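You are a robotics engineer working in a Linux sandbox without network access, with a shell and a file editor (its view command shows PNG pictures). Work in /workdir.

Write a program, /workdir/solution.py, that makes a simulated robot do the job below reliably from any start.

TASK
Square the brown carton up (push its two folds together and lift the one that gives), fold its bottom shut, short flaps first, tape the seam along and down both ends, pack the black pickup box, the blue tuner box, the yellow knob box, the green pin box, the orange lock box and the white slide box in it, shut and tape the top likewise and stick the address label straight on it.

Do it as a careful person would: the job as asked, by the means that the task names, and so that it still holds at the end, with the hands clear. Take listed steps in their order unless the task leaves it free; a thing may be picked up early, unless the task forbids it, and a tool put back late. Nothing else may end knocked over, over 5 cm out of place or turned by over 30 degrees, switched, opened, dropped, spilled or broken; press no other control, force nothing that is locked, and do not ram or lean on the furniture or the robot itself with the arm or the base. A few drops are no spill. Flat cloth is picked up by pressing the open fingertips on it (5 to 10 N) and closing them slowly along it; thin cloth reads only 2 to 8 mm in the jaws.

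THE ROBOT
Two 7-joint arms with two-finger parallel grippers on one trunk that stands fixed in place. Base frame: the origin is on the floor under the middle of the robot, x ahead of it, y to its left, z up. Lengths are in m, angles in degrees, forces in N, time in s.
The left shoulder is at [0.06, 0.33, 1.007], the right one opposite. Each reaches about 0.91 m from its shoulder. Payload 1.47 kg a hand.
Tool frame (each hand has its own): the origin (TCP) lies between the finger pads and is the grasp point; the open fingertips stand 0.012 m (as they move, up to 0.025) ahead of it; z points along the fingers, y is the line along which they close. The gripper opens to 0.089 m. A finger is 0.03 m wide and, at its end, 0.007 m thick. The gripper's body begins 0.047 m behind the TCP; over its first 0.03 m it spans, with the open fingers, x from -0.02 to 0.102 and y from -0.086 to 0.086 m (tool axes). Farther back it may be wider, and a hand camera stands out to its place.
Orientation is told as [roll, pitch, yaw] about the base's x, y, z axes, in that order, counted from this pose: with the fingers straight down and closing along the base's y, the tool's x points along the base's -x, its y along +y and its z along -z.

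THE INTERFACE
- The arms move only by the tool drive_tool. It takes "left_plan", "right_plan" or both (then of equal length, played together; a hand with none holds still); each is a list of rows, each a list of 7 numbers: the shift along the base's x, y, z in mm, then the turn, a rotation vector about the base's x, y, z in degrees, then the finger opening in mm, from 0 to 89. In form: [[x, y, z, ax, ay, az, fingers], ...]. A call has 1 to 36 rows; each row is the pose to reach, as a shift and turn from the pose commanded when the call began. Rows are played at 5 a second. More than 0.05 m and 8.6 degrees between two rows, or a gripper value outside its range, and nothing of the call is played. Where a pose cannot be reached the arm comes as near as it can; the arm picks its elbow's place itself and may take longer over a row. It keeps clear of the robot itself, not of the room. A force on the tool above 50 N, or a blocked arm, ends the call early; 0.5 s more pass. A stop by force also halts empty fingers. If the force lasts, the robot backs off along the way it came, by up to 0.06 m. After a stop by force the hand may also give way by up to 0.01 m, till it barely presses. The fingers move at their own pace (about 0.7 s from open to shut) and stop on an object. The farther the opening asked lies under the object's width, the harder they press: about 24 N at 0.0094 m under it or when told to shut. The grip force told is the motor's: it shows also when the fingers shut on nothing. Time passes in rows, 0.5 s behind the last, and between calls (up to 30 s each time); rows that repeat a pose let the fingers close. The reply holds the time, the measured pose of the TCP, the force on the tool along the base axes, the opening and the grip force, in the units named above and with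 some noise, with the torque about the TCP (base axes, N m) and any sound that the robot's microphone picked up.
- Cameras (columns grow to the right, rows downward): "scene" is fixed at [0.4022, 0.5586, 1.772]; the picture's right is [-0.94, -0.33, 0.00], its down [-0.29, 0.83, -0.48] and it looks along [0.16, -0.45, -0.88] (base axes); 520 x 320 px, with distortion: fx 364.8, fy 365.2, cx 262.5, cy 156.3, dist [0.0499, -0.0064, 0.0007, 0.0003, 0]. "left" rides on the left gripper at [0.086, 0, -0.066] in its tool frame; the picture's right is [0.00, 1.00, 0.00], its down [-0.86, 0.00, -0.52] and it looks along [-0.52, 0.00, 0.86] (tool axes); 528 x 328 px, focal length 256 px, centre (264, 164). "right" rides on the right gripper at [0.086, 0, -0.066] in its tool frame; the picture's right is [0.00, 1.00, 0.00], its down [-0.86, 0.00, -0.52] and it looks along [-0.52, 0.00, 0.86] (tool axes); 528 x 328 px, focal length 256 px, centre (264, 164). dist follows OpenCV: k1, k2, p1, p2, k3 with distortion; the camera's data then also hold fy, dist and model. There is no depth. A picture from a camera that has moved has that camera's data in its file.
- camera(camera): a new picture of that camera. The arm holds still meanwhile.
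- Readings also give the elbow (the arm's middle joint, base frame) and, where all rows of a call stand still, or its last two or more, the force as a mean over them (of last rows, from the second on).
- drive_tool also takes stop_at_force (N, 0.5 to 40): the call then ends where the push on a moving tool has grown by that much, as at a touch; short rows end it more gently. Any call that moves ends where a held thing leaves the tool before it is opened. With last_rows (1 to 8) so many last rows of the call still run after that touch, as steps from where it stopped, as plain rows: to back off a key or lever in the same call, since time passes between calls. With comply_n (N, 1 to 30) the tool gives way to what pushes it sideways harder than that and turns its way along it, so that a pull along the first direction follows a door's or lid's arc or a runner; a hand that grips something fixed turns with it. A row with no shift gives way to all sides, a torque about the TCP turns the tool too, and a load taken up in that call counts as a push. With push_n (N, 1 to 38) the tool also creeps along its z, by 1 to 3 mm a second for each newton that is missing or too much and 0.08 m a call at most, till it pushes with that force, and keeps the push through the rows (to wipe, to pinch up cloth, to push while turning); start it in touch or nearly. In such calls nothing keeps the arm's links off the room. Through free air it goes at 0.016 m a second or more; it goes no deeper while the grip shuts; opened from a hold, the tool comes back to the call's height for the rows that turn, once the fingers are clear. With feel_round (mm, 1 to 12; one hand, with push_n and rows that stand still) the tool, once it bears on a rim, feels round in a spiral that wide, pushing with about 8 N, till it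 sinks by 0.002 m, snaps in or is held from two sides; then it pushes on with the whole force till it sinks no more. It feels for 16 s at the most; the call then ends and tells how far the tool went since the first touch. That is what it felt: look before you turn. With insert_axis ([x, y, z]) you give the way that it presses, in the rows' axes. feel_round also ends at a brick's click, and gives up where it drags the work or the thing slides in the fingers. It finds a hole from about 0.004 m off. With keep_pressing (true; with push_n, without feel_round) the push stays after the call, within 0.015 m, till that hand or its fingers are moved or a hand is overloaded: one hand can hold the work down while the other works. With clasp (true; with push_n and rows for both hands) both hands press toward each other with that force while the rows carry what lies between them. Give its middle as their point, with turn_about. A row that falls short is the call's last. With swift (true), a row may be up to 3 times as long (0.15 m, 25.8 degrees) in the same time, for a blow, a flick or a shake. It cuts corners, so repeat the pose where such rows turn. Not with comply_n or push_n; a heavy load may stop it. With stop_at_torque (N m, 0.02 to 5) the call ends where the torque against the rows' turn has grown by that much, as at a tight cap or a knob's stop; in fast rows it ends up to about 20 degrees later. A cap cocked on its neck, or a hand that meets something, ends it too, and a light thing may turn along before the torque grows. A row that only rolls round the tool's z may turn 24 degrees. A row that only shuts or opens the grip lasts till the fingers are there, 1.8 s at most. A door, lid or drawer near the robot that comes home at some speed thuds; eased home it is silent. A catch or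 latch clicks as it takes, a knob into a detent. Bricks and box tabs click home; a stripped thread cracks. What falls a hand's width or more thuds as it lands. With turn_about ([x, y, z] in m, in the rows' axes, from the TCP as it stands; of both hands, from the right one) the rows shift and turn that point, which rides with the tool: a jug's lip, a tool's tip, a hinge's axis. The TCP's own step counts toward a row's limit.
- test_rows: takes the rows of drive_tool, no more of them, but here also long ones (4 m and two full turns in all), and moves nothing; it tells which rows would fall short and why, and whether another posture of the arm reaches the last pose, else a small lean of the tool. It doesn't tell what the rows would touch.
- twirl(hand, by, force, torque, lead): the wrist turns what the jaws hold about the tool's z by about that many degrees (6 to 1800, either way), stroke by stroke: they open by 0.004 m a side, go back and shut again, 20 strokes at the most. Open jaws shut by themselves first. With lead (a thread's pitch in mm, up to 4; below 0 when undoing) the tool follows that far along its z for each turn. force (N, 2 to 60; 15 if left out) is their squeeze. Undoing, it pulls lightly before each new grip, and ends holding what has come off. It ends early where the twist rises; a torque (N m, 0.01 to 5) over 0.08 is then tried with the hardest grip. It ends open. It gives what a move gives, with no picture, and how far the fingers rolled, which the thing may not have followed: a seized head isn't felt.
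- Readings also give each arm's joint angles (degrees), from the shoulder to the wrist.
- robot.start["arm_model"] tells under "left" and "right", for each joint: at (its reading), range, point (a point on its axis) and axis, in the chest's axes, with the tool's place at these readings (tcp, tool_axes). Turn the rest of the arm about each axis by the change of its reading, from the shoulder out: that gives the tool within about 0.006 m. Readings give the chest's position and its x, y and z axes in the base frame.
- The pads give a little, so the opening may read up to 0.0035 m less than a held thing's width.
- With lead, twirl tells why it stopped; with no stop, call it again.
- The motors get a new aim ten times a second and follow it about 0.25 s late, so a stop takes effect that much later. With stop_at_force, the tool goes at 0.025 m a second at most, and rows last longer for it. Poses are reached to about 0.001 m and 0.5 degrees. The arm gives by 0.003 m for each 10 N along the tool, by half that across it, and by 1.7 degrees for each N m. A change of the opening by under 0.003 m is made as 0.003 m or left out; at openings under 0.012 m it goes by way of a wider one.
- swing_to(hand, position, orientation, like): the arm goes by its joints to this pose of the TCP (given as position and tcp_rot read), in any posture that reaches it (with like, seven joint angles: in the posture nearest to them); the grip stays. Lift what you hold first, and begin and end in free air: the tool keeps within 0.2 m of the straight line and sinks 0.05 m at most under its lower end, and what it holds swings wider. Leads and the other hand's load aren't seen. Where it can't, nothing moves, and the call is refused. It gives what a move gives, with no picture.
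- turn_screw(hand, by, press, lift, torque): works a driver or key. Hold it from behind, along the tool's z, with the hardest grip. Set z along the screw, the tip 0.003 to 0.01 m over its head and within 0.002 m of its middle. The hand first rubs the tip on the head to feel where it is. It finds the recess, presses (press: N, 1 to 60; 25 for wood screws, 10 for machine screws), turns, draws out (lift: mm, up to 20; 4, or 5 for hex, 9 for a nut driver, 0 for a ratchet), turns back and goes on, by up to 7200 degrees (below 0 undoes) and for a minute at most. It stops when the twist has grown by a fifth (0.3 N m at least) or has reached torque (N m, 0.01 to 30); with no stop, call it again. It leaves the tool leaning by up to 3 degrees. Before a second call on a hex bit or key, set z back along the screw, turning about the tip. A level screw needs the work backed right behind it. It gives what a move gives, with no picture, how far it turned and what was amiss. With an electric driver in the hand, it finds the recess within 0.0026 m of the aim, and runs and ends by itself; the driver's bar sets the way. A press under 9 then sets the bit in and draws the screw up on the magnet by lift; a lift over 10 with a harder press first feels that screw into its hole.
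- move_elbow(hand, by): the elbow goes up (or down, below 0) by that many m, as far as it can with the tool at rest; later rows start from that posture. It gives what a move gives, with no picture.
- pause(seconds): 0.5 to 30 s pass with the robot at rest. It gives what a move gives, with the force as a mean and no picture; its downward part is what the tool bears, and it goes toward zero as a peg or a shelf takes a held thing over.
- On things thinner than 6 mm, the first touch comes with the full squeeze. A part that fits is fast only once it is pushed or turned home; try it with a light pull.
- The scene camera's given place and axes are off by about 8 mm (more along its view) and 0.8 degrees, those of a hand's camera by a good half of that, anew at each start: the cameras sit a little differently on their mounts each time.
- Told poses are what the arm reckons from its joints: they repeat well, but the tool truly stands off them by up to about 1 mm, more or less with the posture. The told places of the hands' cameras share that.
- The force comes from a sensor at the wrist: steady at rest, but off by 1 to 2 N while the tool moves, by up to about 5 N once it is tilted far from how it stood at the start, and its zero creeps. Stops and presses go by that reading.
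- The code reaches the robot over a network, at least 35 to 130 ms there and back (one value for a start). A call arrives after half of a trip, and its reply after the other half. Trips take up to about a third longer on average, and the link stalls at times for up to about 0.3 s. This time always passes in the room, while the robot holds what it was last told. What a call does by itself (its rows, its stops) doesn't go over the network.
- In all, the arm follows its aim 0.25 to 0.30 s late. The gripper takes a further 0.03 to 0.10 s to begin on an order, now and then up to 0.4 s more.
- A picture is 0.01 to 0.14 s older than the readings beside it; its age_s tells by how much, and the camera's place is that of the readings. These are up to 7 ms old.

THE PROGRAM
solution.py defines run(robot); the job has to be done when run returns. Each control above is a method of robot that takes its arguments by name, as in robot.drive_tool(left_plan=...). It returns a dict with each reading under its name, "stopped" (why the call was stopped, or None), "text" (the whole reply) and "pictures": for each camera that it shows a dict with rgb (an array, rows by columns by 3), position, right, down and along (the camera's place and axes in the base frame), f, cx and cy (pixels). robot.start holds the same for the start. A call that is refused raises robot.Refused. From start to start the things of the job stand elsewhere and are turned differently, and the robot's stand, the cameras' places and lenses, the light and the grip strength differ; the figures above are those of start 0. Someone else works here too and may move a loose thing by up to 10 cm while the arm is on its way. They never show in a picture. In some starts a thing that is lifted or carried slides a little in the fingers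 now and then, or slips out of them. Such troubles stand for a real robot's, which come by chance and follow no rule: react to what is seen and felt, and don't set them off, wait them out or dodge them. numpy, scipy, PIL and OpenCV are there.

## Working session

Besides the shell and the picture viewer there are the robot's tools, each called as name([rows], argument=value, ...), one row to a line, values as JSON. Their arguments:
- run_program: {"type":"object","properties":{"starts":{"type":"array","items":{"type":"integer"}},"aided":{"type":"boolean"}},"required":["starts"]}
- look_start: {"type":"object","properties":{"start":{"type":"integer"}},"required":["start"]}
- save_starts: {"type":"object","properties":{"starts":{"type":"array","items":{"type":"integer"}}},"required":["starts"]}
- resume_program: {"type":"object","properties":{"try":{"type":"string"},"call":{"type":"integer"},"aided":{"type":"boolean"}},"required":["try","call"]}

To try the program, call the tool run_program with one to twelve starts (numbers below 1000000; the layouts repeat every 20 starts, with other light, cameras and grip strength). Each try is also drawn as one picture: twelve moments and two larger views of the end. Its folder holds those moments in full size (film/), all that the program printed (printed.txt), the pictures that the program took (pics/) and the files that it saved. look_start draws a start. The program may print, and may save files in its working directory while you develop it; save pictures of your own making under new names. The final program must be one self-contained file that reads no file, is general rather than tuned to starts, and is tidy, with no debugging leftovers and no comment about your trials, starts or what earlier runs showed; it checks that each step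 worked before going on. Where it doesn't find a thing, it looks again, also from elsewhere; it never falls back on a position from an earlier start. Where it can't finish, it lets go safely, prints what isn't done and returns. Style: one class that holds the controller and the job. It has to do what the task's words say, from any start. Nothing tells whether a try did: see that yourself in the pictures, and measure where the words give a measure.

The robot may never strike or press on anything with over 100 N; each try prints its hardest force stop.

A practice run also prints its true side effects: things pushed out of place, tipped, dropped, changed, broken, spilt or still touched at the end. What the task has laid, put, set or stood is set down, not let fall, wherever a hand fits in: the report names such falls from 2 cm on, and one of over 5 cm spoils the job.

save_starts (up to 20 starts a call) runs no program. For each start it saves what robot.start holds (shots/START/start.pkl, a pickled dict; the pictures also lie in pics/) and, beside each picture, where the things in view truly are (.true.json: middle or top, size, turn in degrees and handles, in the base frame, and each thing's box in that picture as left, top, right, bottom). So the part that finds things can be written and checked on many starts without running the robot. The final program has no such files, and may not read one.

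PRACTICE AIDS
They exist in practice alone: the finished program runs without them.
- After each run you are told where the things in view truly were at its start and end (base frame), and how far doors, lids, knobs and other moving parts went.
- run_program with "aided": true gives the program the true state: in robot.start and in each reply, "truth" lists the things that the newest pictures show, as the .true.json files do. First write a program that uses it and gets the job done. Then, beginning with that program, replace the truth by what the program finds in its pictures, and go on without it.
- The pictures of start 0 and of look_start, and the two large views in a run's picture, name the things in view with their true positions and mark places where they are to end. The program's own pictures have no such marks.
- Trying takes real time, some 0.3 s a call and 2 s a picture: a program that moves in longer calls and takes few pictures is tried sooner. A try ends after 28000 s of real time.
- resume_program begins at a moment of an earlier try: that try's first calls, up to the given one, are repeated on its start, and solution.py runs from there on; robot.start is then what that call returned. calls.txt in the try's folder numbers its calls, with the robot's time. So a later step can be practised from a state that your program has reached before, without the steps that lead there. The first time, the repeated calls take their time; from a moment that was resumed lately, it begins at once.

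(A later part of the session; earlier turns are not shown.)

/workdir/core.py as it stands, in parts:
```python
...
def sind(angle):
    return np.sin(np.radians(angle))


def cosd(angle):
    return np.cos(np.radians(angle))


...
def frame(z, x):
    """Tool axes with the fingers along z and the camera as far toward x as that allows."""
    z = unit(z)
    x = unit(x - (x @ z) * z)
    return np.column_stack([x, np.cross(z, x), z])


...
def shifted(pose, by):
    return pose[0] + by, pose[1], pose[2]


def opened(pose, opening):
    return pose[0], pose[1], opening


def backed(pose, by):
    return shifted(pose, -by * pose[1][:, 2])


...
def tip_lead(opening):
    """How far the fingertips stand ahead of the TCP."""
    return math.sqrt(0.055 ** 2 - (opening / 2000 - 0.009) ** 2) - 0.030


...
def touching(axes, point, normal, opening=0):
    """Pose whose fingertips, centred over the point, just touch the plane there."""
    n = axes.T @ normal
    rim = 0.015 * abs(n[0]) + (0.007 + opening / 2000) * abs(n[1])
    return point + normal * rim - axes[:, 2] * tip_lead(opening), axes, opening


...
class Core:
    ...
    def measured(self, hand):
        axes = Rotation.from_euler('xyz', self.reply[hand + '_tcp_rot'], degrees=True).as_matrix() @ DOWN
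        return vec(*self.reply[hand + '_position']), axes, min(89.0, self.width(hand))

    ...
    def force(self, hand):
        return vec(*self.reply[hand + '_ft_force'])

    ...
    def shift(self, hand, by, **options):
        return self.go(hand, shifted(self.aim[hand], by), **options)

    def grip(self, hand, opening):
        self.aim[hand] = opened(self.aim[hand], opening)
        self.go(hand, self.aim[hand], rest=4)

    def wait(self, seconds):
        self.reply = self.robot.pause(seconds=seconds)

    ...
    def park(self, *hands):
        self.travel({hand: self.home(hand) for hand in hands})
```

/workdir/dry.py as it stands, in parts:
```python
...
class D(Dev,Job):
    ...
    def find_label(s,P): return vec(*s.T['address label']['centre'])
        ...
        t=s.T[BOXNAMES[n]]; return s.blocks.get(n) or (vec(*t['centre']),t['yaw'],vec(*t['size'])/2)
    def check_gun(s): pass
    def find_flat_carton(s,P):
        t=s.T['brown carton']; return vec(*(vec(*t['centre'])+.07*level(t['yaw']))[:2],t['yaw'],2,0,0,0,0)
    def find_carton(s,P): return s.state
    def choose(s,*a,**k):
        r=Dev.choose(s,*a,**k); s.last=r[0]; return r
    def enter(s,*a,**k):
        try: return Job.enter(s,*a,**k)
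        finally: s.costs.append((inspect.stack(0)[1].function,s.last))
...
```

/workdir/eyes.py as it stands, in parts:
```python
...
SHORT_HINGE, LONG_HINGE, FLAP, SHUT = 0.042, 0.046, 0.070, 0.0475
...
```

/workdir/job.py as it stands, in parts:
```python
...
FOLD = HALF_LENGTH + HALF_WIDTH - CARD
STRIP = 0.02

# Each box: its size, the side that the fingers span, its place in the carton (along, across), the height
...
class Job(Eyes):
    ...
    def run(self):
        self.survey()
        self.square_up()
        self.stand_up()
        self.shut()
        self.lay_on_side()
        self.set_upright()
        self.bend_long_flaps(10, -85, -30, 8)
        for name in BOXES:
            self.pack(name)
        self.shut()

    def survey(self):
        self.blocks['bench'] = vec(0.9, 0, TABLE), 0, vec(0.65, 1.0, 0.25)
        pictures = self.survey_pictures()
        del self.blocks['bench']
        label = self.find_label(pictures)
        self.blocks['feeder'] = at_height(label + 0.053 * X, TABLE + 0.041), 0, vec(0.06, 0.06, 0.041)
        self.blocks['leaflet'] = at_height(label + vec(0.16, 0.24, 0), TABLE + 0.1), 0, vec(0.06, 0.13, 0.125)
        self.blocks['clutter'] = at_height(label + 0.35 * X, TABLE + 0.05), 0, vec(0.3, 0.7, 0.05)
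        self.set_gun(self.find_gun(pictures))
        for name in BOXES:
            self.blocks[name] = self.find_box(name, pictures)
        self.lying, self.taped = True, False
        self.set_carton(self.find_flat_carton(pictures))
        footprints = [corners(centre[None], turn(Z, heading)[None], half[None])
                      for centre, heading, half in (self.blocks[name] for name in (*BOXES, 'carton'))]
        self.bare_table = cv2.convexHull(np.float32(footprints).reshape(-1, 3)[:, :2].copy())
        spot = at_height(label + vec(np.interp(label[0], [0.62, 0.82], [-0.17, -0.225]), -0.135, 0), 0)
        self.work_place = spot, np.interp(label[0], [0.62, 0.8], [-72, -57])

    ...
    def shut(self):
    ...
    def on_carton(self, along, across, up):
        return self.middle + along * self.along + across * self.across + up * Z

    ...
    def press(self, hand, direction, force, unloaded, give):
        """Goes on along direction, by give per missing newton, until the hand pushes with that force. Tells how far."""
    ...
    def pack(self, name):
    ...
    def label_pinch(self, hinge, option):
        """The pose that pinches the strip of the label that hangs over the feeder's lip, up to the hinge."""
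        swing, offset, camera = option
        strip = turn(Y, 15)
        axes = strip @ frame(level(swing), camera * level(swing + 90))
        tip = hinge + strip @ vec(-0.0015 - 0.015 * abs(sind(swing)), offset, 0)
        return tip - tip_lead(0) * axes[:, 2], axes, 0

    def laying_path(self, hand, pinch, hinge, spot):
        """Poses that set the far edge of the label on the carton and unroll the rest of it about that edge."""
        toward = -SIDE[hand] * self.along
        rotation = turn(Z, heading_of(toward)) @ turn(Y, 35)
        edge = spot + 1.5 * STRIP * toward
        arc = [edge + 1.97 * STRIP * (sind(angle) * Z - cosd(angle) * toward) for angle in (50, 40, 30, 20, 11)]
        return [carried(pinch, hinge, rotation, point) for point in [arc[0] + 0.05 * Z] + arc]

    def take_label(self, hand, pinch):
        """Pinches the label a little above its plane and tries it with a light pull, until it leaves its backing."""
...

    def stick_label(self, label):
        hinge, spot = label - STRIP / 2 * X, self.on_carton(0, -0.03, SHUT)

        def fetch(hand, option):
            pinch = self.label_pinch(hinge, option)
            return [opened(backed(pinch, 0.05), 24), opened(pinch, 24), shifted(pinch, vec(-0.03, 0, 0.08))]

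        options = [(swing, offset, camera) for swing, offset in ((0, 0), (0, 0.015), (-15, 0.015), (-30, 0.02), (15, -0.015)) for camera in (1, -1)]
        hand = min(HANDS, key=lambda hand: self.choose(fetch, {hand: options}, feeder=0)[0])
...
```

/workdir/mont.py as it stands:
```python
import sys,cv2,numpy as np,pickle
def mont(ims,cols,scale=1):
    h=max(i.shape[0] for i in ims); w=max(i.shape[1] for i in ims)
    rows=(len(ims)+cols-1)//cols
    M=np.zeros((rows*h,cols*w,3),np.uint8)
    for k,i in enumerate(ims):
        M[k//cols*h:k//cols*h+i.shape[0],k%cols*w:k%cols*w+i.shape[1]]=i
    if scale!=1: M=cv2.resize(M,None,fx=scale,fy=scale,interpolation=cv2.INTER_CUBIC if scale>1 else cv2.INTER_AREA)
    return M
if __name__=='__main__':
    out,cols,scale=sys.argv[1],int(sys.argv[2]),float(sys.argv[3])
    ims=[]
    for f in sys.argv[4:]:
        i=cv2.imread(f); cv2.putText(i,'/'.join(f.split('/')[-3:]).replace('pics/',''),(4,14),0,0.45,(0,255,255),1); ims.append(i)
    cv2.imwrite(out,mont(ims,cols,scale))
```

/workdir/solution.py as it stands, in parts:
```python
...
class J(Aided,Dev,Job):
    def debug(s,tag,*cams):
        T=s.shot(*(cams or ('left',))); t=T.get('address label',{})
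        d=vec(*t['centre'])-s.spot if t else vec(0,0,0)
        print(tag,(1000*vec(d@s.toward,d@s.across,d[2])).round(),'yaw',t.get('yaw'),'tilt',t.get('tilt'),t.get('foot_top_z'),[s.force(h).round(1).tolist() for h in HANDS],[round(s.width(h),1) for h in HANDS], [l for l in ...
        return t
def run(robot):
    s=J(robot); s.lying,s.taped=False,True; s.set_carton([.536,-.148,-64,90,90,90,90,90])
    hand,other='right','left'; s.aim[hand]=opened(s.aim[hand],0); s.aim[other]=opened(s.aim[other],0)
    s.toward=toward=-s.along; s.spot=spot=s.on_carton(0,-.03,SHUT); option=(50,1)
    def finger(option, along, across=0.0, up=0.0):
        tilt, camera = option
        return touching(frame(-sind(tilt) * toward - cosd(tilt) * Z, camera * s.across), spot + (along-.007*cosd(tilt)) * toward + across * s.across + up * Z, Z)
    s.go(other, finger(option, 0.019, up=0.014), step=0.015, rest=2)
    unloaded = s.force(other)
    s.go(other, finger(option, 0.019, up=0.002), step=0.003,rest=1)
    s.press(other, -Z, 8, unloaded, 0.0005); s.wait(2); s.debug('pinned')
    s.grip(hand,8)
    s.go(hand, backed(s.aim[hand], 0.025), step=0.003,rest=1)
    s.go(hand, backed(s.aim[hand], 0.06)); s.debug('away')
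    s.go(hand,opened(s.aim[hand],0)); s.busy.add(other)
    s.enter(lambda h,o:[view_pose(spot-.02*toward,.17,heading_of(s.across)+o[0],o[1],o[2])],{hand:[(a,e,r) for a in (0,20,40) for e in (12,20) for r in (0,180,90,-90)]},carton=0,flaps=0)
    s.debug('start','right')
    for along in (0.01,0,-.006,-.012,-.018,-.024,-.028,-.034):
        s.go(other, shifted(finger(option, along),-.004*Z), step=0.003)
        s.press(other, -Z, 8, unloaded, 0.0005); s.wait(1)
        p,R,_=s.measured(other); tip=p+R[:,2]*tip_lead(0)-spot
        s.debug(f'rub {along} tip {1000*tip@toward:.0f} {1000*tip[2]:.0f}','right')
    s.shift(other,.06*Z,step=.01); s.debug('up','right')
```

View /workdir/v/m.png

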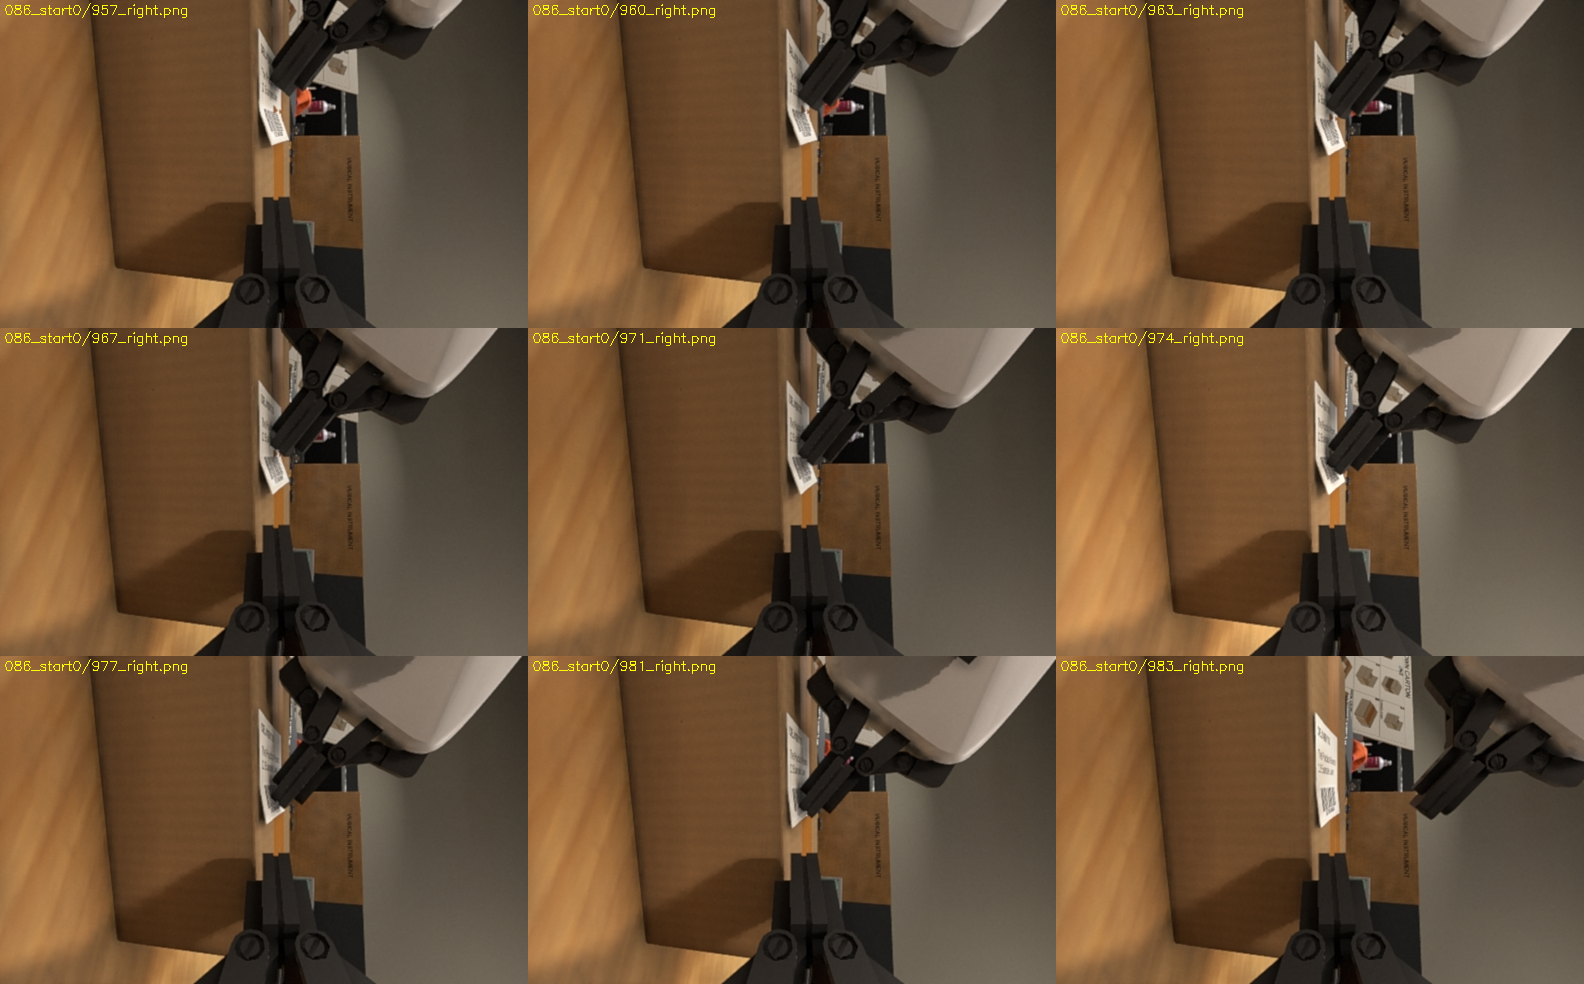

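```bash
cd /workdir && python - <<'E'
s=open('solution.py').read()
a=s.index("    for along in (0.01,0,-.006")
s=s[:a]+'''    s.shift(other,.04*Z,step=.01); option=(25,1); s.go(other,finger(option,0,0,.04))
    s.wait(1); unloaded=s.force(other)
    for along in (-.016,-.02,-.024,-.028):
        s.go(other, finger(option, along,0,.015), finger(option, along), step=0.004)
        s.press(other, -Z, 8, unloaded, 0.0005); s.wait(1)
        p,R,_=s.measured(other); tip=p+R[:,2]*tip_lead(0)-spot
        s.debug(f'press {along} tip {1000*tip@toward:.0f} {1000*tip[2]:.0f}','right')
        s.shift(other,.02*Z,step=.01); s.debug('up','right')
'''
open('solution.py','w').write(s)
E
```

```text
(no output)
```

resume_program(try="runs/083_start0", call=866, aided=true)

```text
start 0: the program ran to its end; ended at 1331 s after 54 calls; force stops 0; side effects: none; picture: runs/087_start0/film.png
truly, at the start (base frame, m): brown carton middle [0.517, -0.08, 0.852], turned -62.0 degrees; black pickup box middle [0.469, 0.255, 0.866], turned -174.0 degrees; brown carton inside top [0.482, -0.099, 0.923], turned -62.0 degrees; blue tuner box middle [0.467, 0.383, 0.865], turned -179.0 degrees; yellow knob box middle [0.62, 0.334, 0.863], turned 26.0 degrees; green pin box middle [0.602, 0.229, 0.861], turned -17.0 degrees; orange lock box middle [0.621, 0.158, 0.863], turned -105.0 degrees; white slide box middle [0.532, 0.122, 0.865], turned 39.0 degrees; address label middle [0.72, 0.039, 0.932], turned -90.0 degrees; brown carton left bottom flap middle [0.432, -0.086, 0.858], turned to 0.0 degrees (shut 90.0, open 0.0); brown carton front bottom flap middle [0.445, -0.119, 0.852], turned to 0.0 degrees (shut 90.0, open 0.0); brown carton left wall middle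 [0.5, -0.049, 0.858], turned to 2.0 degrees (shut 90.0, open 0.0); brown carton back bottom flap middle [0.511, -0.242, 0.861], turned to 0.0 degrees (shut 90.0, open 0.0); brown carton left top flap middle [0.568, -0.013, 0.858], turned to 0.0 degrees (shut 90.0, open 0.0); brown carton back wall middle [0.583, -0.204, 0.861], turned to 178.0 degrees (shut 90.0, open 0.0); brown carton front top flap middle [0.588, -0.042, 0.852], turned to 0.0 degrees (shut 90.0, open 0.0)
truly, at the end (base frame, m): brown carton middle [0.601, -0.116, 0.9], turned -64.0 degrees; address label middle [0.509, -0.16, 0.946], turned 26.0 degrees; brown carton back top flap middle [0.503, -0.164, 0.943], turned to 90.2 degrees (shut 90.0, open 0.0); brown carton front top flap middle [0.568, -0.132, 0.945], turned to 90.1 degrees (shut 90.0, open 0.0); brown carton back wall middle [0.472, -0.18, 0.897], turned to 90.2 degrees (shut 90.0, open 0.0); brown carton left top flap middle [0.504, -0.084, 0.94], turned to 89.9 degrees (shut 90.0, open 0.0); brown carton right wall middle [0.584, -0.244, 0.898], turned to 89.8 degrees (shut 90.0, open 0.0); brown carton back bottom flap middle [0.505, -0.164, 0.852], turned to 89.1 degrees (shut 90.0, open 0.0); brown carton left wall middle [0.489, -0.052, 0.898], turned to 89.8 degrees (shut 90.0, open 0.0); red tape gun middle [0.6, -0.424, 0.879], turned 10.0 degrees; label feeder middle [0.773, 0.039, 0.893], turned -90.0 degrees
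truly, parts that move: brown carton left bottom flap turns from 90 (shut) to 0 (open) degrees: 0 at the start, 0 to 0 on the way, 0 at the end; brown carton front bottom flap turns from 90 (shut) to 0 (open) degrees: 0 at the start, 0 to 0 on the way, 0 at the end; brown carton left wall turns from 90 (shut) to 0 (open) degrees: 2 at the start, 2 to 89.8 on the way, 89.8 at the end; brown carton back bottom flap turns from 90 (shut) to 0 (open) degrees: 0 at the start, 0 to 89.1 on the way, 89.1 at the end; brown carton left top flap turns from 90 (shut) to 0 (open) degrees: 0 at the start, 0 to 89.9 on the way, 89.9 at the end; brown carton back wall turns from 90 (shut) to 0 (open) degrees: 178 at the start, 90.2 to 178 on the way, 90.2 at the end; brown carton front top flap turns from 90 (shut) to 0 (open) degrees: 0 at the start, 0 to 90.2 on the way, 90.1 at the end; brown carton back top flap turns from 90 (shut) to 0 (open) degrees: 90.2 at the start, 90.1 to 90.2 on the way, 90.2 at the end
pinned [ 6.  0. 11.] yaw 26.0 tilt 16 [0.945, 0.967] [[-2.8, 2.4, 8.3], [0.9, 0.4, 0.6]] [0.0, 0.3] []
away [1. 0. 4.] yaw 26.0 tilt 1 [0.945, 0.953] [[-2.3, 1.5, 8.0], [0.3, 0.9, 0.3]] [0.0, 8.0] []
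   run: [(0, 12, -90)] cost 0.9 L 0.0 R 0.9 gap 87
start [1. 0. 4.] yaw 26.0 tilt 1 [0.945, 0.953] [[-1.9, 1.0, 7.7], [0.6, 0.3, 0.3]] [0.0, 0.0] []
press -0.016 tip -22 3 [1. 0. 1.] yaw 26.0 tilt 1 [0.945, 0.947] [[-2.2, 2.5, 7.4], [0.3, 0.2, -0.1]] [0.0, 0.0] []
up [1. 0. 1.] yaw 26.0 tilt 1 [0.945, 0.947] [[-0.6, 0.0, 0.4], [0.3, 0.2, 0.1]] [0.0, 0.0] []
press -0.02 tip -26 3 [1. 0. 1.] yaw 26.0 tilt 1 [0.945, 0.947] [[-2.9, 3.0, 8.3], [0.4, 0.1, 0.0]] [0.0, 0.0] []
up [1. 0. 1.] yaw 26.0 tilt 1 [0.945, 0.947] [[-0.5, 0.2, 0.7], [0.5, 0.3, 0.2]] [0.0, 0.0] []
press -0.024 tip -30 3 [1. 0. 1.] yaw 26.0 tilt 1 [0.945, 0.947] [[-2.7, 3.3, 8.0], [0.5, 0.4, 0.2]] [0.0, 0.0] []
up [1. 0. 1.] yaw 26.0 tilt 1 [0.945, 0.947] [[-0.8, 0.1, 0.3], [0.5, 0.4, 0.2]] [0.0, 0.0] []
press -0.028 tip -34 3 [1. 0. 1.] yaw 26.0 tilt 1 [0.945, 0.947] [[-2.8, 3.0, 8.0], [0.6, 0.4, 0.1]] [0.0, 0.0] []
up [1. 0. 1.] yaw 26.0 tilt 1 [0.945, 0.947] [[-0.8, 0.3, 0.4], [0.6, 0.4, 0.1]] [0.0, 0.0] []
```

```bash
cd /workdir && P=runs/087_start0/pics; R=($(ls $P/*_right.png)); python - "${R[@]:1:8}" <<'E'
import sys,cv2; from mont import mont
cv2.imwrite('v/m.png',mont([cv2.imread(f)[10:200,200:360] for f in sys.argv[1:]],4,2.2))
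E
```

```text
(no output)
```

View /workdir/v/m.png

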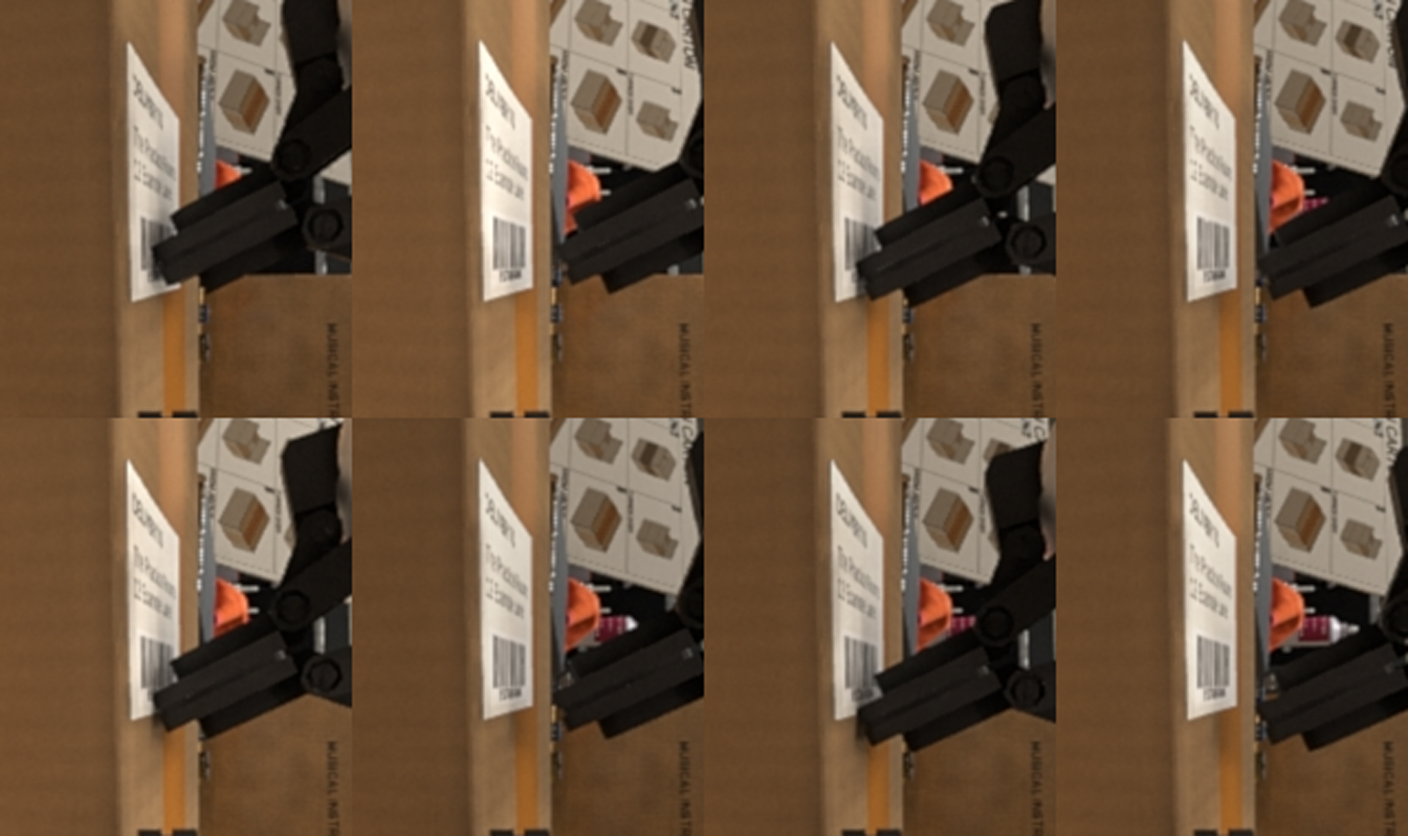

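```bash
cd /workdir
python - <<'E'
s=open('job.py').read()
a=s.index("    def stick_label(self")
s=s[:a]+'''    def fetch_label(self):
        """Takes the label off the feeder. Tells the hand, and its pose when the hinge was on the feeder."""
        def path(hand, option):
            pinch = self.label_pinch(self.label - STRIP / 2 * X, option)
            return [opened(backed(pinch, 0.05), 24), opened(pinch, 24), shifted(pinch, vec(-0.03, 0, 0.08))]

        options = [(swing, offset, camera) for swing, offset in ((0, 0), (0, 0.015), (-15, 0.015), (-30, 0.02), (15, -0.015)) for camera in (1, -1)]
        hand = min(HANDS, key=lambda hand: self.choose(path, {hand: options}, feeder=0)[0])
        pinch = self.label_pinch(self.label - STRIP / 2 * X, self.enter(path, {hand: options}, feeder=0)[hand])
        pinch = shifted(pinch, self.take_label(hand, pinch) * X)
        self.busy.add(hand)
        self.shift(hand, vec(-0.02, 0, 0.02), step=0.005)
        self.shift(hand, vec(-0.01, 0, 0.06), step=0.015)
        return hand, pinch

    def lay_label(self, hand, pinch):
        """Lays the label on the carton, and pins it there with the other hand while the fingers come off its glue."""
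        other, toward, spot = HANDS[hand == 'left'], -SIDE[hand] * self.along, self.on_carton(*LABEL_SPOT)
        poses = self.laying_path(hand, pinch, self.label - STRIP / 2 * X, spot)

        def pin(option, up):
            tilt, camera = option
            axes = frame(-sind(tilt) * toward - cosd(tilt) * Z, camera * self.across)
            return touching(axes, spot + (0.018 - 0.007 * cosd(tilt) + 0.3 * up) * toward + up * Z, Z)

        def path(which, option):
            return poses if which == hand else [pin(option, 0.07)] * 5 + [pin(option, 0)]

        option = self.enter(path, {hand: [0], other: [(tilt, camera) for tilt in (40, 50) for camera in (1, -1)]}, carton=0, flaps=0)[other]
        self.go(hand, poses[1], step=0.01)
        self.go(hand, *poses[2:], step=0.004, rest=1)
        self.go(other, pin(option, 0.012), step=0.015, rest=2)
        unloaded = self.force(other)
        self.go(other, pin(option, 0), step=0.003)
        self.press(other, -Z, 8, unloaded, 0.0005)
        self.wait(2)
        self.grip(hand, 8)
        self.busy.discard(hand)
        self.go(hand, backed(self.aim[hand], 0.028), step=0.003)
        self.go(hand, backed(self.aim[hand], 0.06))
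        self.go(other, pin(option, 0.07), step=0.015)

    def smooth_label(self):
        """Presses the label down all over with upright fingertips."""
        def dab(option, along, across, up):
            tilt, camera = option
            axes = frame(sind(tilt) * self.along - cosd(tilt) * Z, camera * self.across)
            return touching(axes, self.on_carton(*vec(along, across, up) + LABEL_SPOT), Z)

        def path(hand, option):
            return [dab(option, 0, 0, 0.05), dab(option, -0.022, 0.02, 0), dab(option, 0.022, -0.02, 0)]

        options = [(tilt, camera) for tilt in (0, 8, -8) for camera in (1, -1)]
        hand = min(HANDS, key=lambda hand: self.choose(path, {hand: options}, carton=0, flaps=0)[0])
        option = self.enter(path, {hand: options}, carton=0, flaps=0)[hand]
        unloaded = self.force(hand)
        for along in (0, 0.011, -0.011, 0.022, -0.022):
            for across in (0.02, -0.02):
                self.go(hand, dab(option, along, across, 0.025), step=0.015)
                self.go(hand, dab(option, along, across, -0.002), step=0.005)
                self.press(hand, -Z, 8, unloaded, 0.0004)
                self.wait(1)
                self.shift(hand, 0.028 * Z, step=0.015)
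'''
s=s.replace("STRIP = 0.02\n","STRIP, LABEL_SPOT = 0.02, vec(0, -0.03, SHUT)\n")
s=s.replace("""            self.pack(name)
        self.shut()
""","""            self.pack(name)
        self.shut()
        self.lay_label(*self.fetch_label())
        self.smooth_label()
        self.park(*HANDS)
""")
s=s.replace("        label = self.find_label(pictures)\n","        label = self.label = self.find_label(pictures)\n")
open('job.py','w').write(s)
s=open('dry.py').read()
s=s.replace("    def check_gun(s): pass\n","    def check_gun(s): pass\n    def take_label(s,h,p): s.go(h,p); return 0\n")
open('dry.py','w').write(s)
E
time python dry.py
```

```text
 0 
 1 lay9=5 !!
 2 
 3 squ0=16
 4 
 5 lay9=6
 6 squ0=15 lay9=5 !!
 7 car16=6
 8 
 9 lay9=6
10 
11 squ0=46 FAIL
12 lay9=8
13 
14 squ0=16
15 
16 
17 
18 
19 
real	1m31.404s
user	2m58.518s
sys	0m0.603s
```

```bash
cd /workdir && cat > vd.py <<'E'
import pickle,glob,cv2,numpy as np
from mont import mont
def load(f):
    d=pickle.load(open(f,'rb'))
    for p in d['pictures']: p['rgb']=cv2.imdecode(p['png'],1)
    return d
def bgr(p): return np.ascontiguousarray(p['rgb'][:,:,::-1])
E
python - <<'E'
from vd import *
for r in ('065_start0','066_start3','066_start11','068_start0'):
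    for f in sorted(glob.glob(f'runs/{r}/look*.pkl')):
        d=load(f); print(f[5:],len(d['pictures']),[i['kind'] for i in d['infos']][:3],end='; ')
d=load('runs/068_start0/look001.pkl'); print({k:v for k,v in d['pictures'][0].items() if k not in('rgb','png','arms','truth')}); print({k:v for k,v in d['pictures'][-1].items() if k not in('rgb','png','arms','truth')})
cv2.imwrite('v/m.png',mont([bgr(p) for p in d['pictures']],3,1))
E
ls runs | grep -E "^06[4-9]"
```

```text
065_start0/look001.pkl 11 ['label', 'gun', 'box']; 065_start0/look002.pkl 3 ['carton']; 065_start0/look003.pkl 3 ['carton']; 066_start3/look001.pkl 11 ['label', 'gun', 'box']; 066_start3/look002.pkl 3 ['carton']; 068_start0/look001.pkl 11 ['label', 'gun', 'box']; 068_start0/look002.pkl 3 ['carton']; 068_start0/look003.pkl 3 ['carton']; 068_start0/look004.pkl 3 ['carton']; 068_start0/look005.pkl 3 ['carton']; 068_start0/look006.pkl 3 ['carton']; 068_start0/look007.pkl 2 ['gun']; 068_start0/look008.pkl 2 ['gun']; 068_start0/look009.pkl 1 ['held gun']; 068_start0/look010.pkl 1 ['held gun']; 068_start0/look011.pkl 3 ['carton']; 068_start0/look012.pkl 3 ['carton']; 068_start0/look013.pkl 3 ['carton']; 068_start0/look014.pkl 3 ['carton']; 068_start0/look015.pkl 3 ['box']; 068_start0/look016.pkl 2 ['box']; 068_start0/look017.pkl 2 ['box']; 068_start0/look018.pkl 1 ['box']; 068_start0/look019.pkl 3 ['box']; 068_start0/look020.pkl 2 ['box']; 068_start0/look021.pkl 2 ['box']; 068_start0/look022.pkl 1 ['box']; 068_start0/look023.pkl 3 ['box']; 068_start0/look024.pkl 2 ['box']; 068_start0/look025.pkl 1 ['box']; 068_start0/look026.pkl 3 ['box']; 068_start0/look027.pkl 2 ['box']; 068_start0/look028.pkl 2 ['box']; 068_start0/look029.pkl 1 ['box']; 068_start0/look030.pkl 3 ['box']; 068_start0/look031.pkl 2 ['box']; 068_start0/look032.pkl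 2 ['box']; 068_start0/look033.pkl 1 ['box']; 068_start0/look034.pkl 3 ['box']; 068_start0/look035.pkl 2 ['box']; 068_start0/look036.pkl 2 ['box']; 068_start0/look037.pkl 1 ['box']; 068_start0/look038.pkl 3 ['carton']; 068_start0/look039.pkl 3 ['carton']; 068_start0/look040.pkl 2 ['gun']; 068_start0/look041.pkl 2 ['gun']; 068_start0/look042.pkl 1 ['held gun']; 068_start0/look043.pkl 1 ['held gun']; {'position': array([0.4756, 0.0805, 1.3214]), 'right': array([ 0.8522, -0.4996,  0.1551]), 'down': array([-0.5124, -0.8571,  0.0544]), 'along': array([ 0.1057, -0.1258, -0.9864]), 'f': 255.9, 'cx': 264.0, 'cy': 164.0, 'age_s': 0.051, 'camera': 'left'}
{'position': array([0.4022, 0.5586, 1.772 ]), 'right': array([-0.9433, -0.3321,  0.    ]), 'down': array([-0.2909,  0.8264, -0.482 ]), 'along': array([ 0.1601, -0.4547, -0.8761]), 'f': 364.8, 'cx': 262.5, 'cy': 156.3, 'fy': 365.2, 'dist': array([ 0.0499, -0.0064,  0.0007,  0.0003,  0.    ]), 'model': 'radial', 'age_s': 0.052, 'camera': 'scene'}
064_start0
065_start0
065_start3
066_start0
066_start3
067_start0
068_start0
068_start11
069_start0
```

View /workdir/v/m.png

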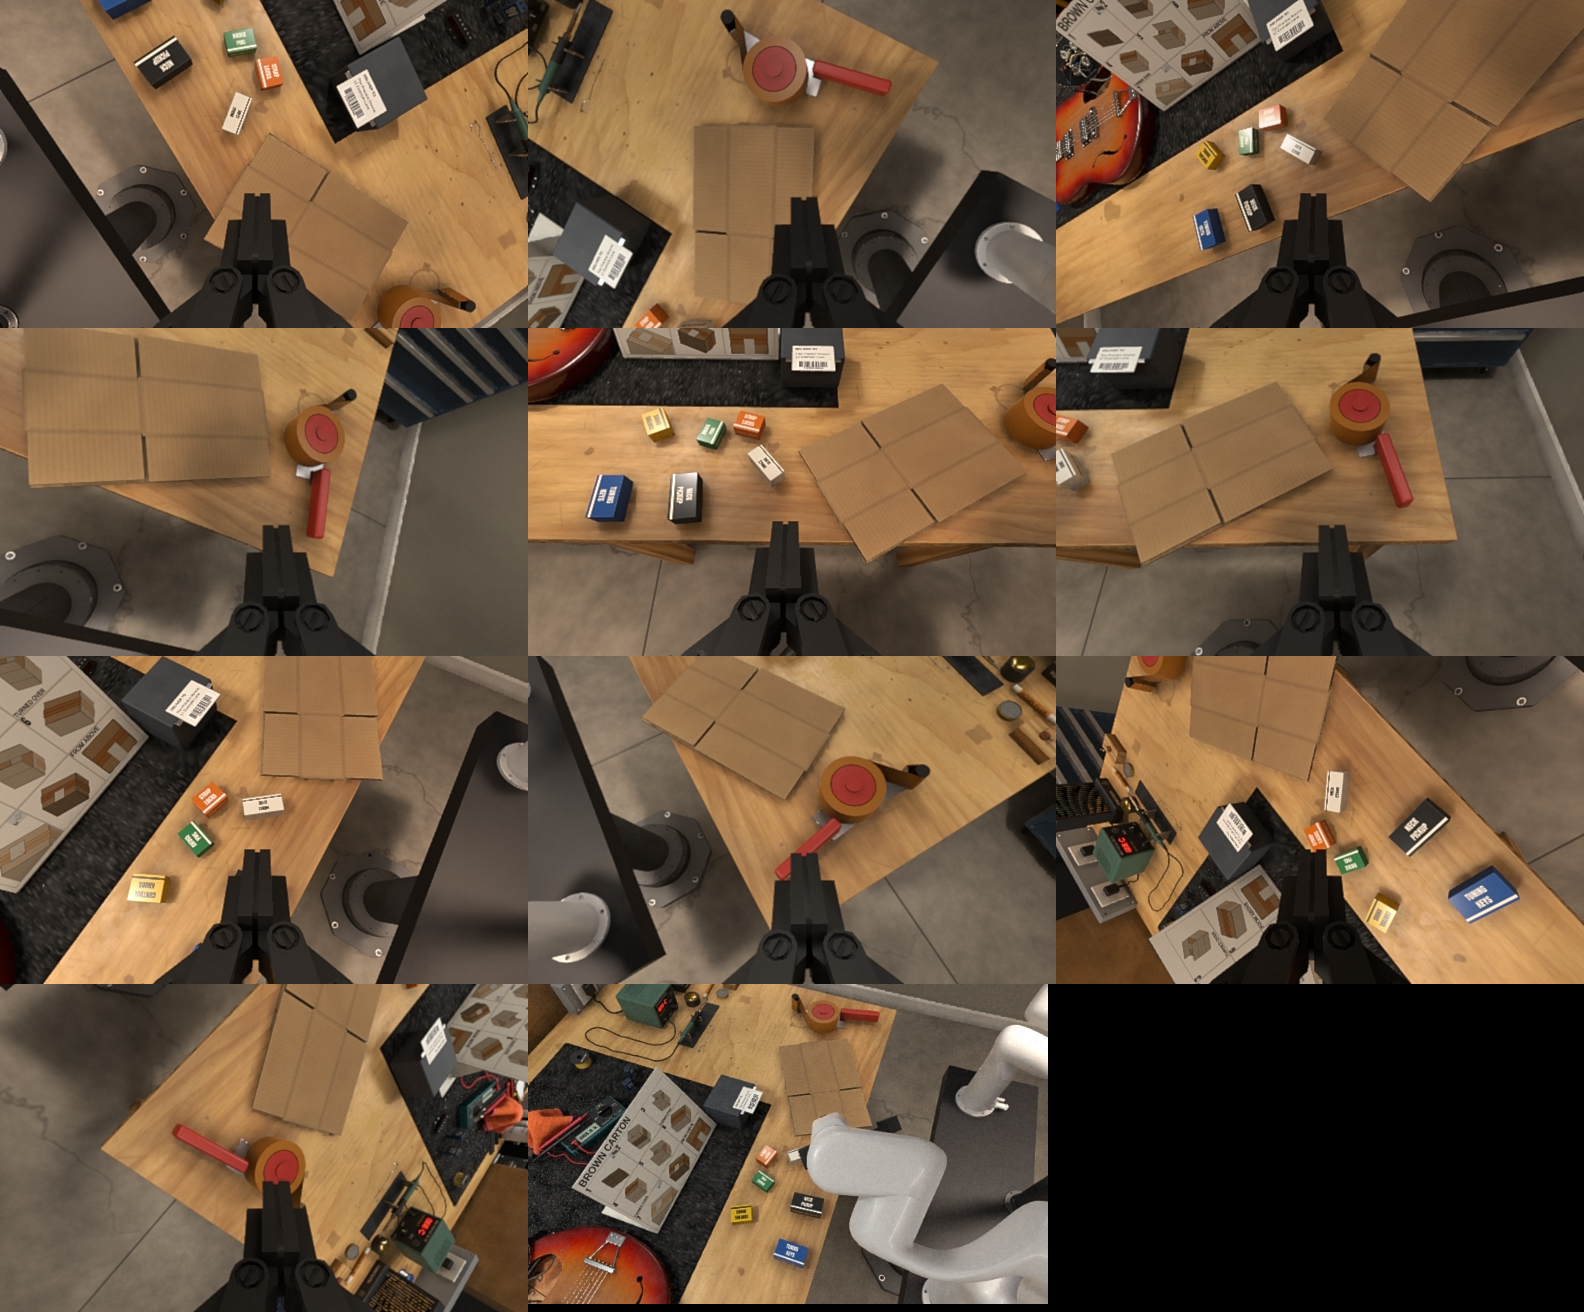

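```bash
cd /workdir && python - <<'E'
from vd import *
ims=[]
for k in (2,3,4,5,6,11,12,13,14,38):
    d=load(f'runs/068_start0/look{k:03}.pkl'); ims+=[bgr(p) for p in d['pictures'][:2]]
cv2.imwrite('v/m.png',mont(ims,4,.75))
E
ls runs/068_start11 runs/065_start3
```

```text
runs/065_start3:
calls.txt
film
film.png
look001.pkl
look002.pkl
look003.pkl
look004.pkl
look005.pkl
look006.pkl
look007.pkl
look008.pkl
look009.pkl
look010.pkl
pics
printed.txt
solution.py

runs/068_start11:
calls.txt
film
film.png
look001.pkl
look002.pkl
look003.pkl
pics
printed.txt
solution.py
```

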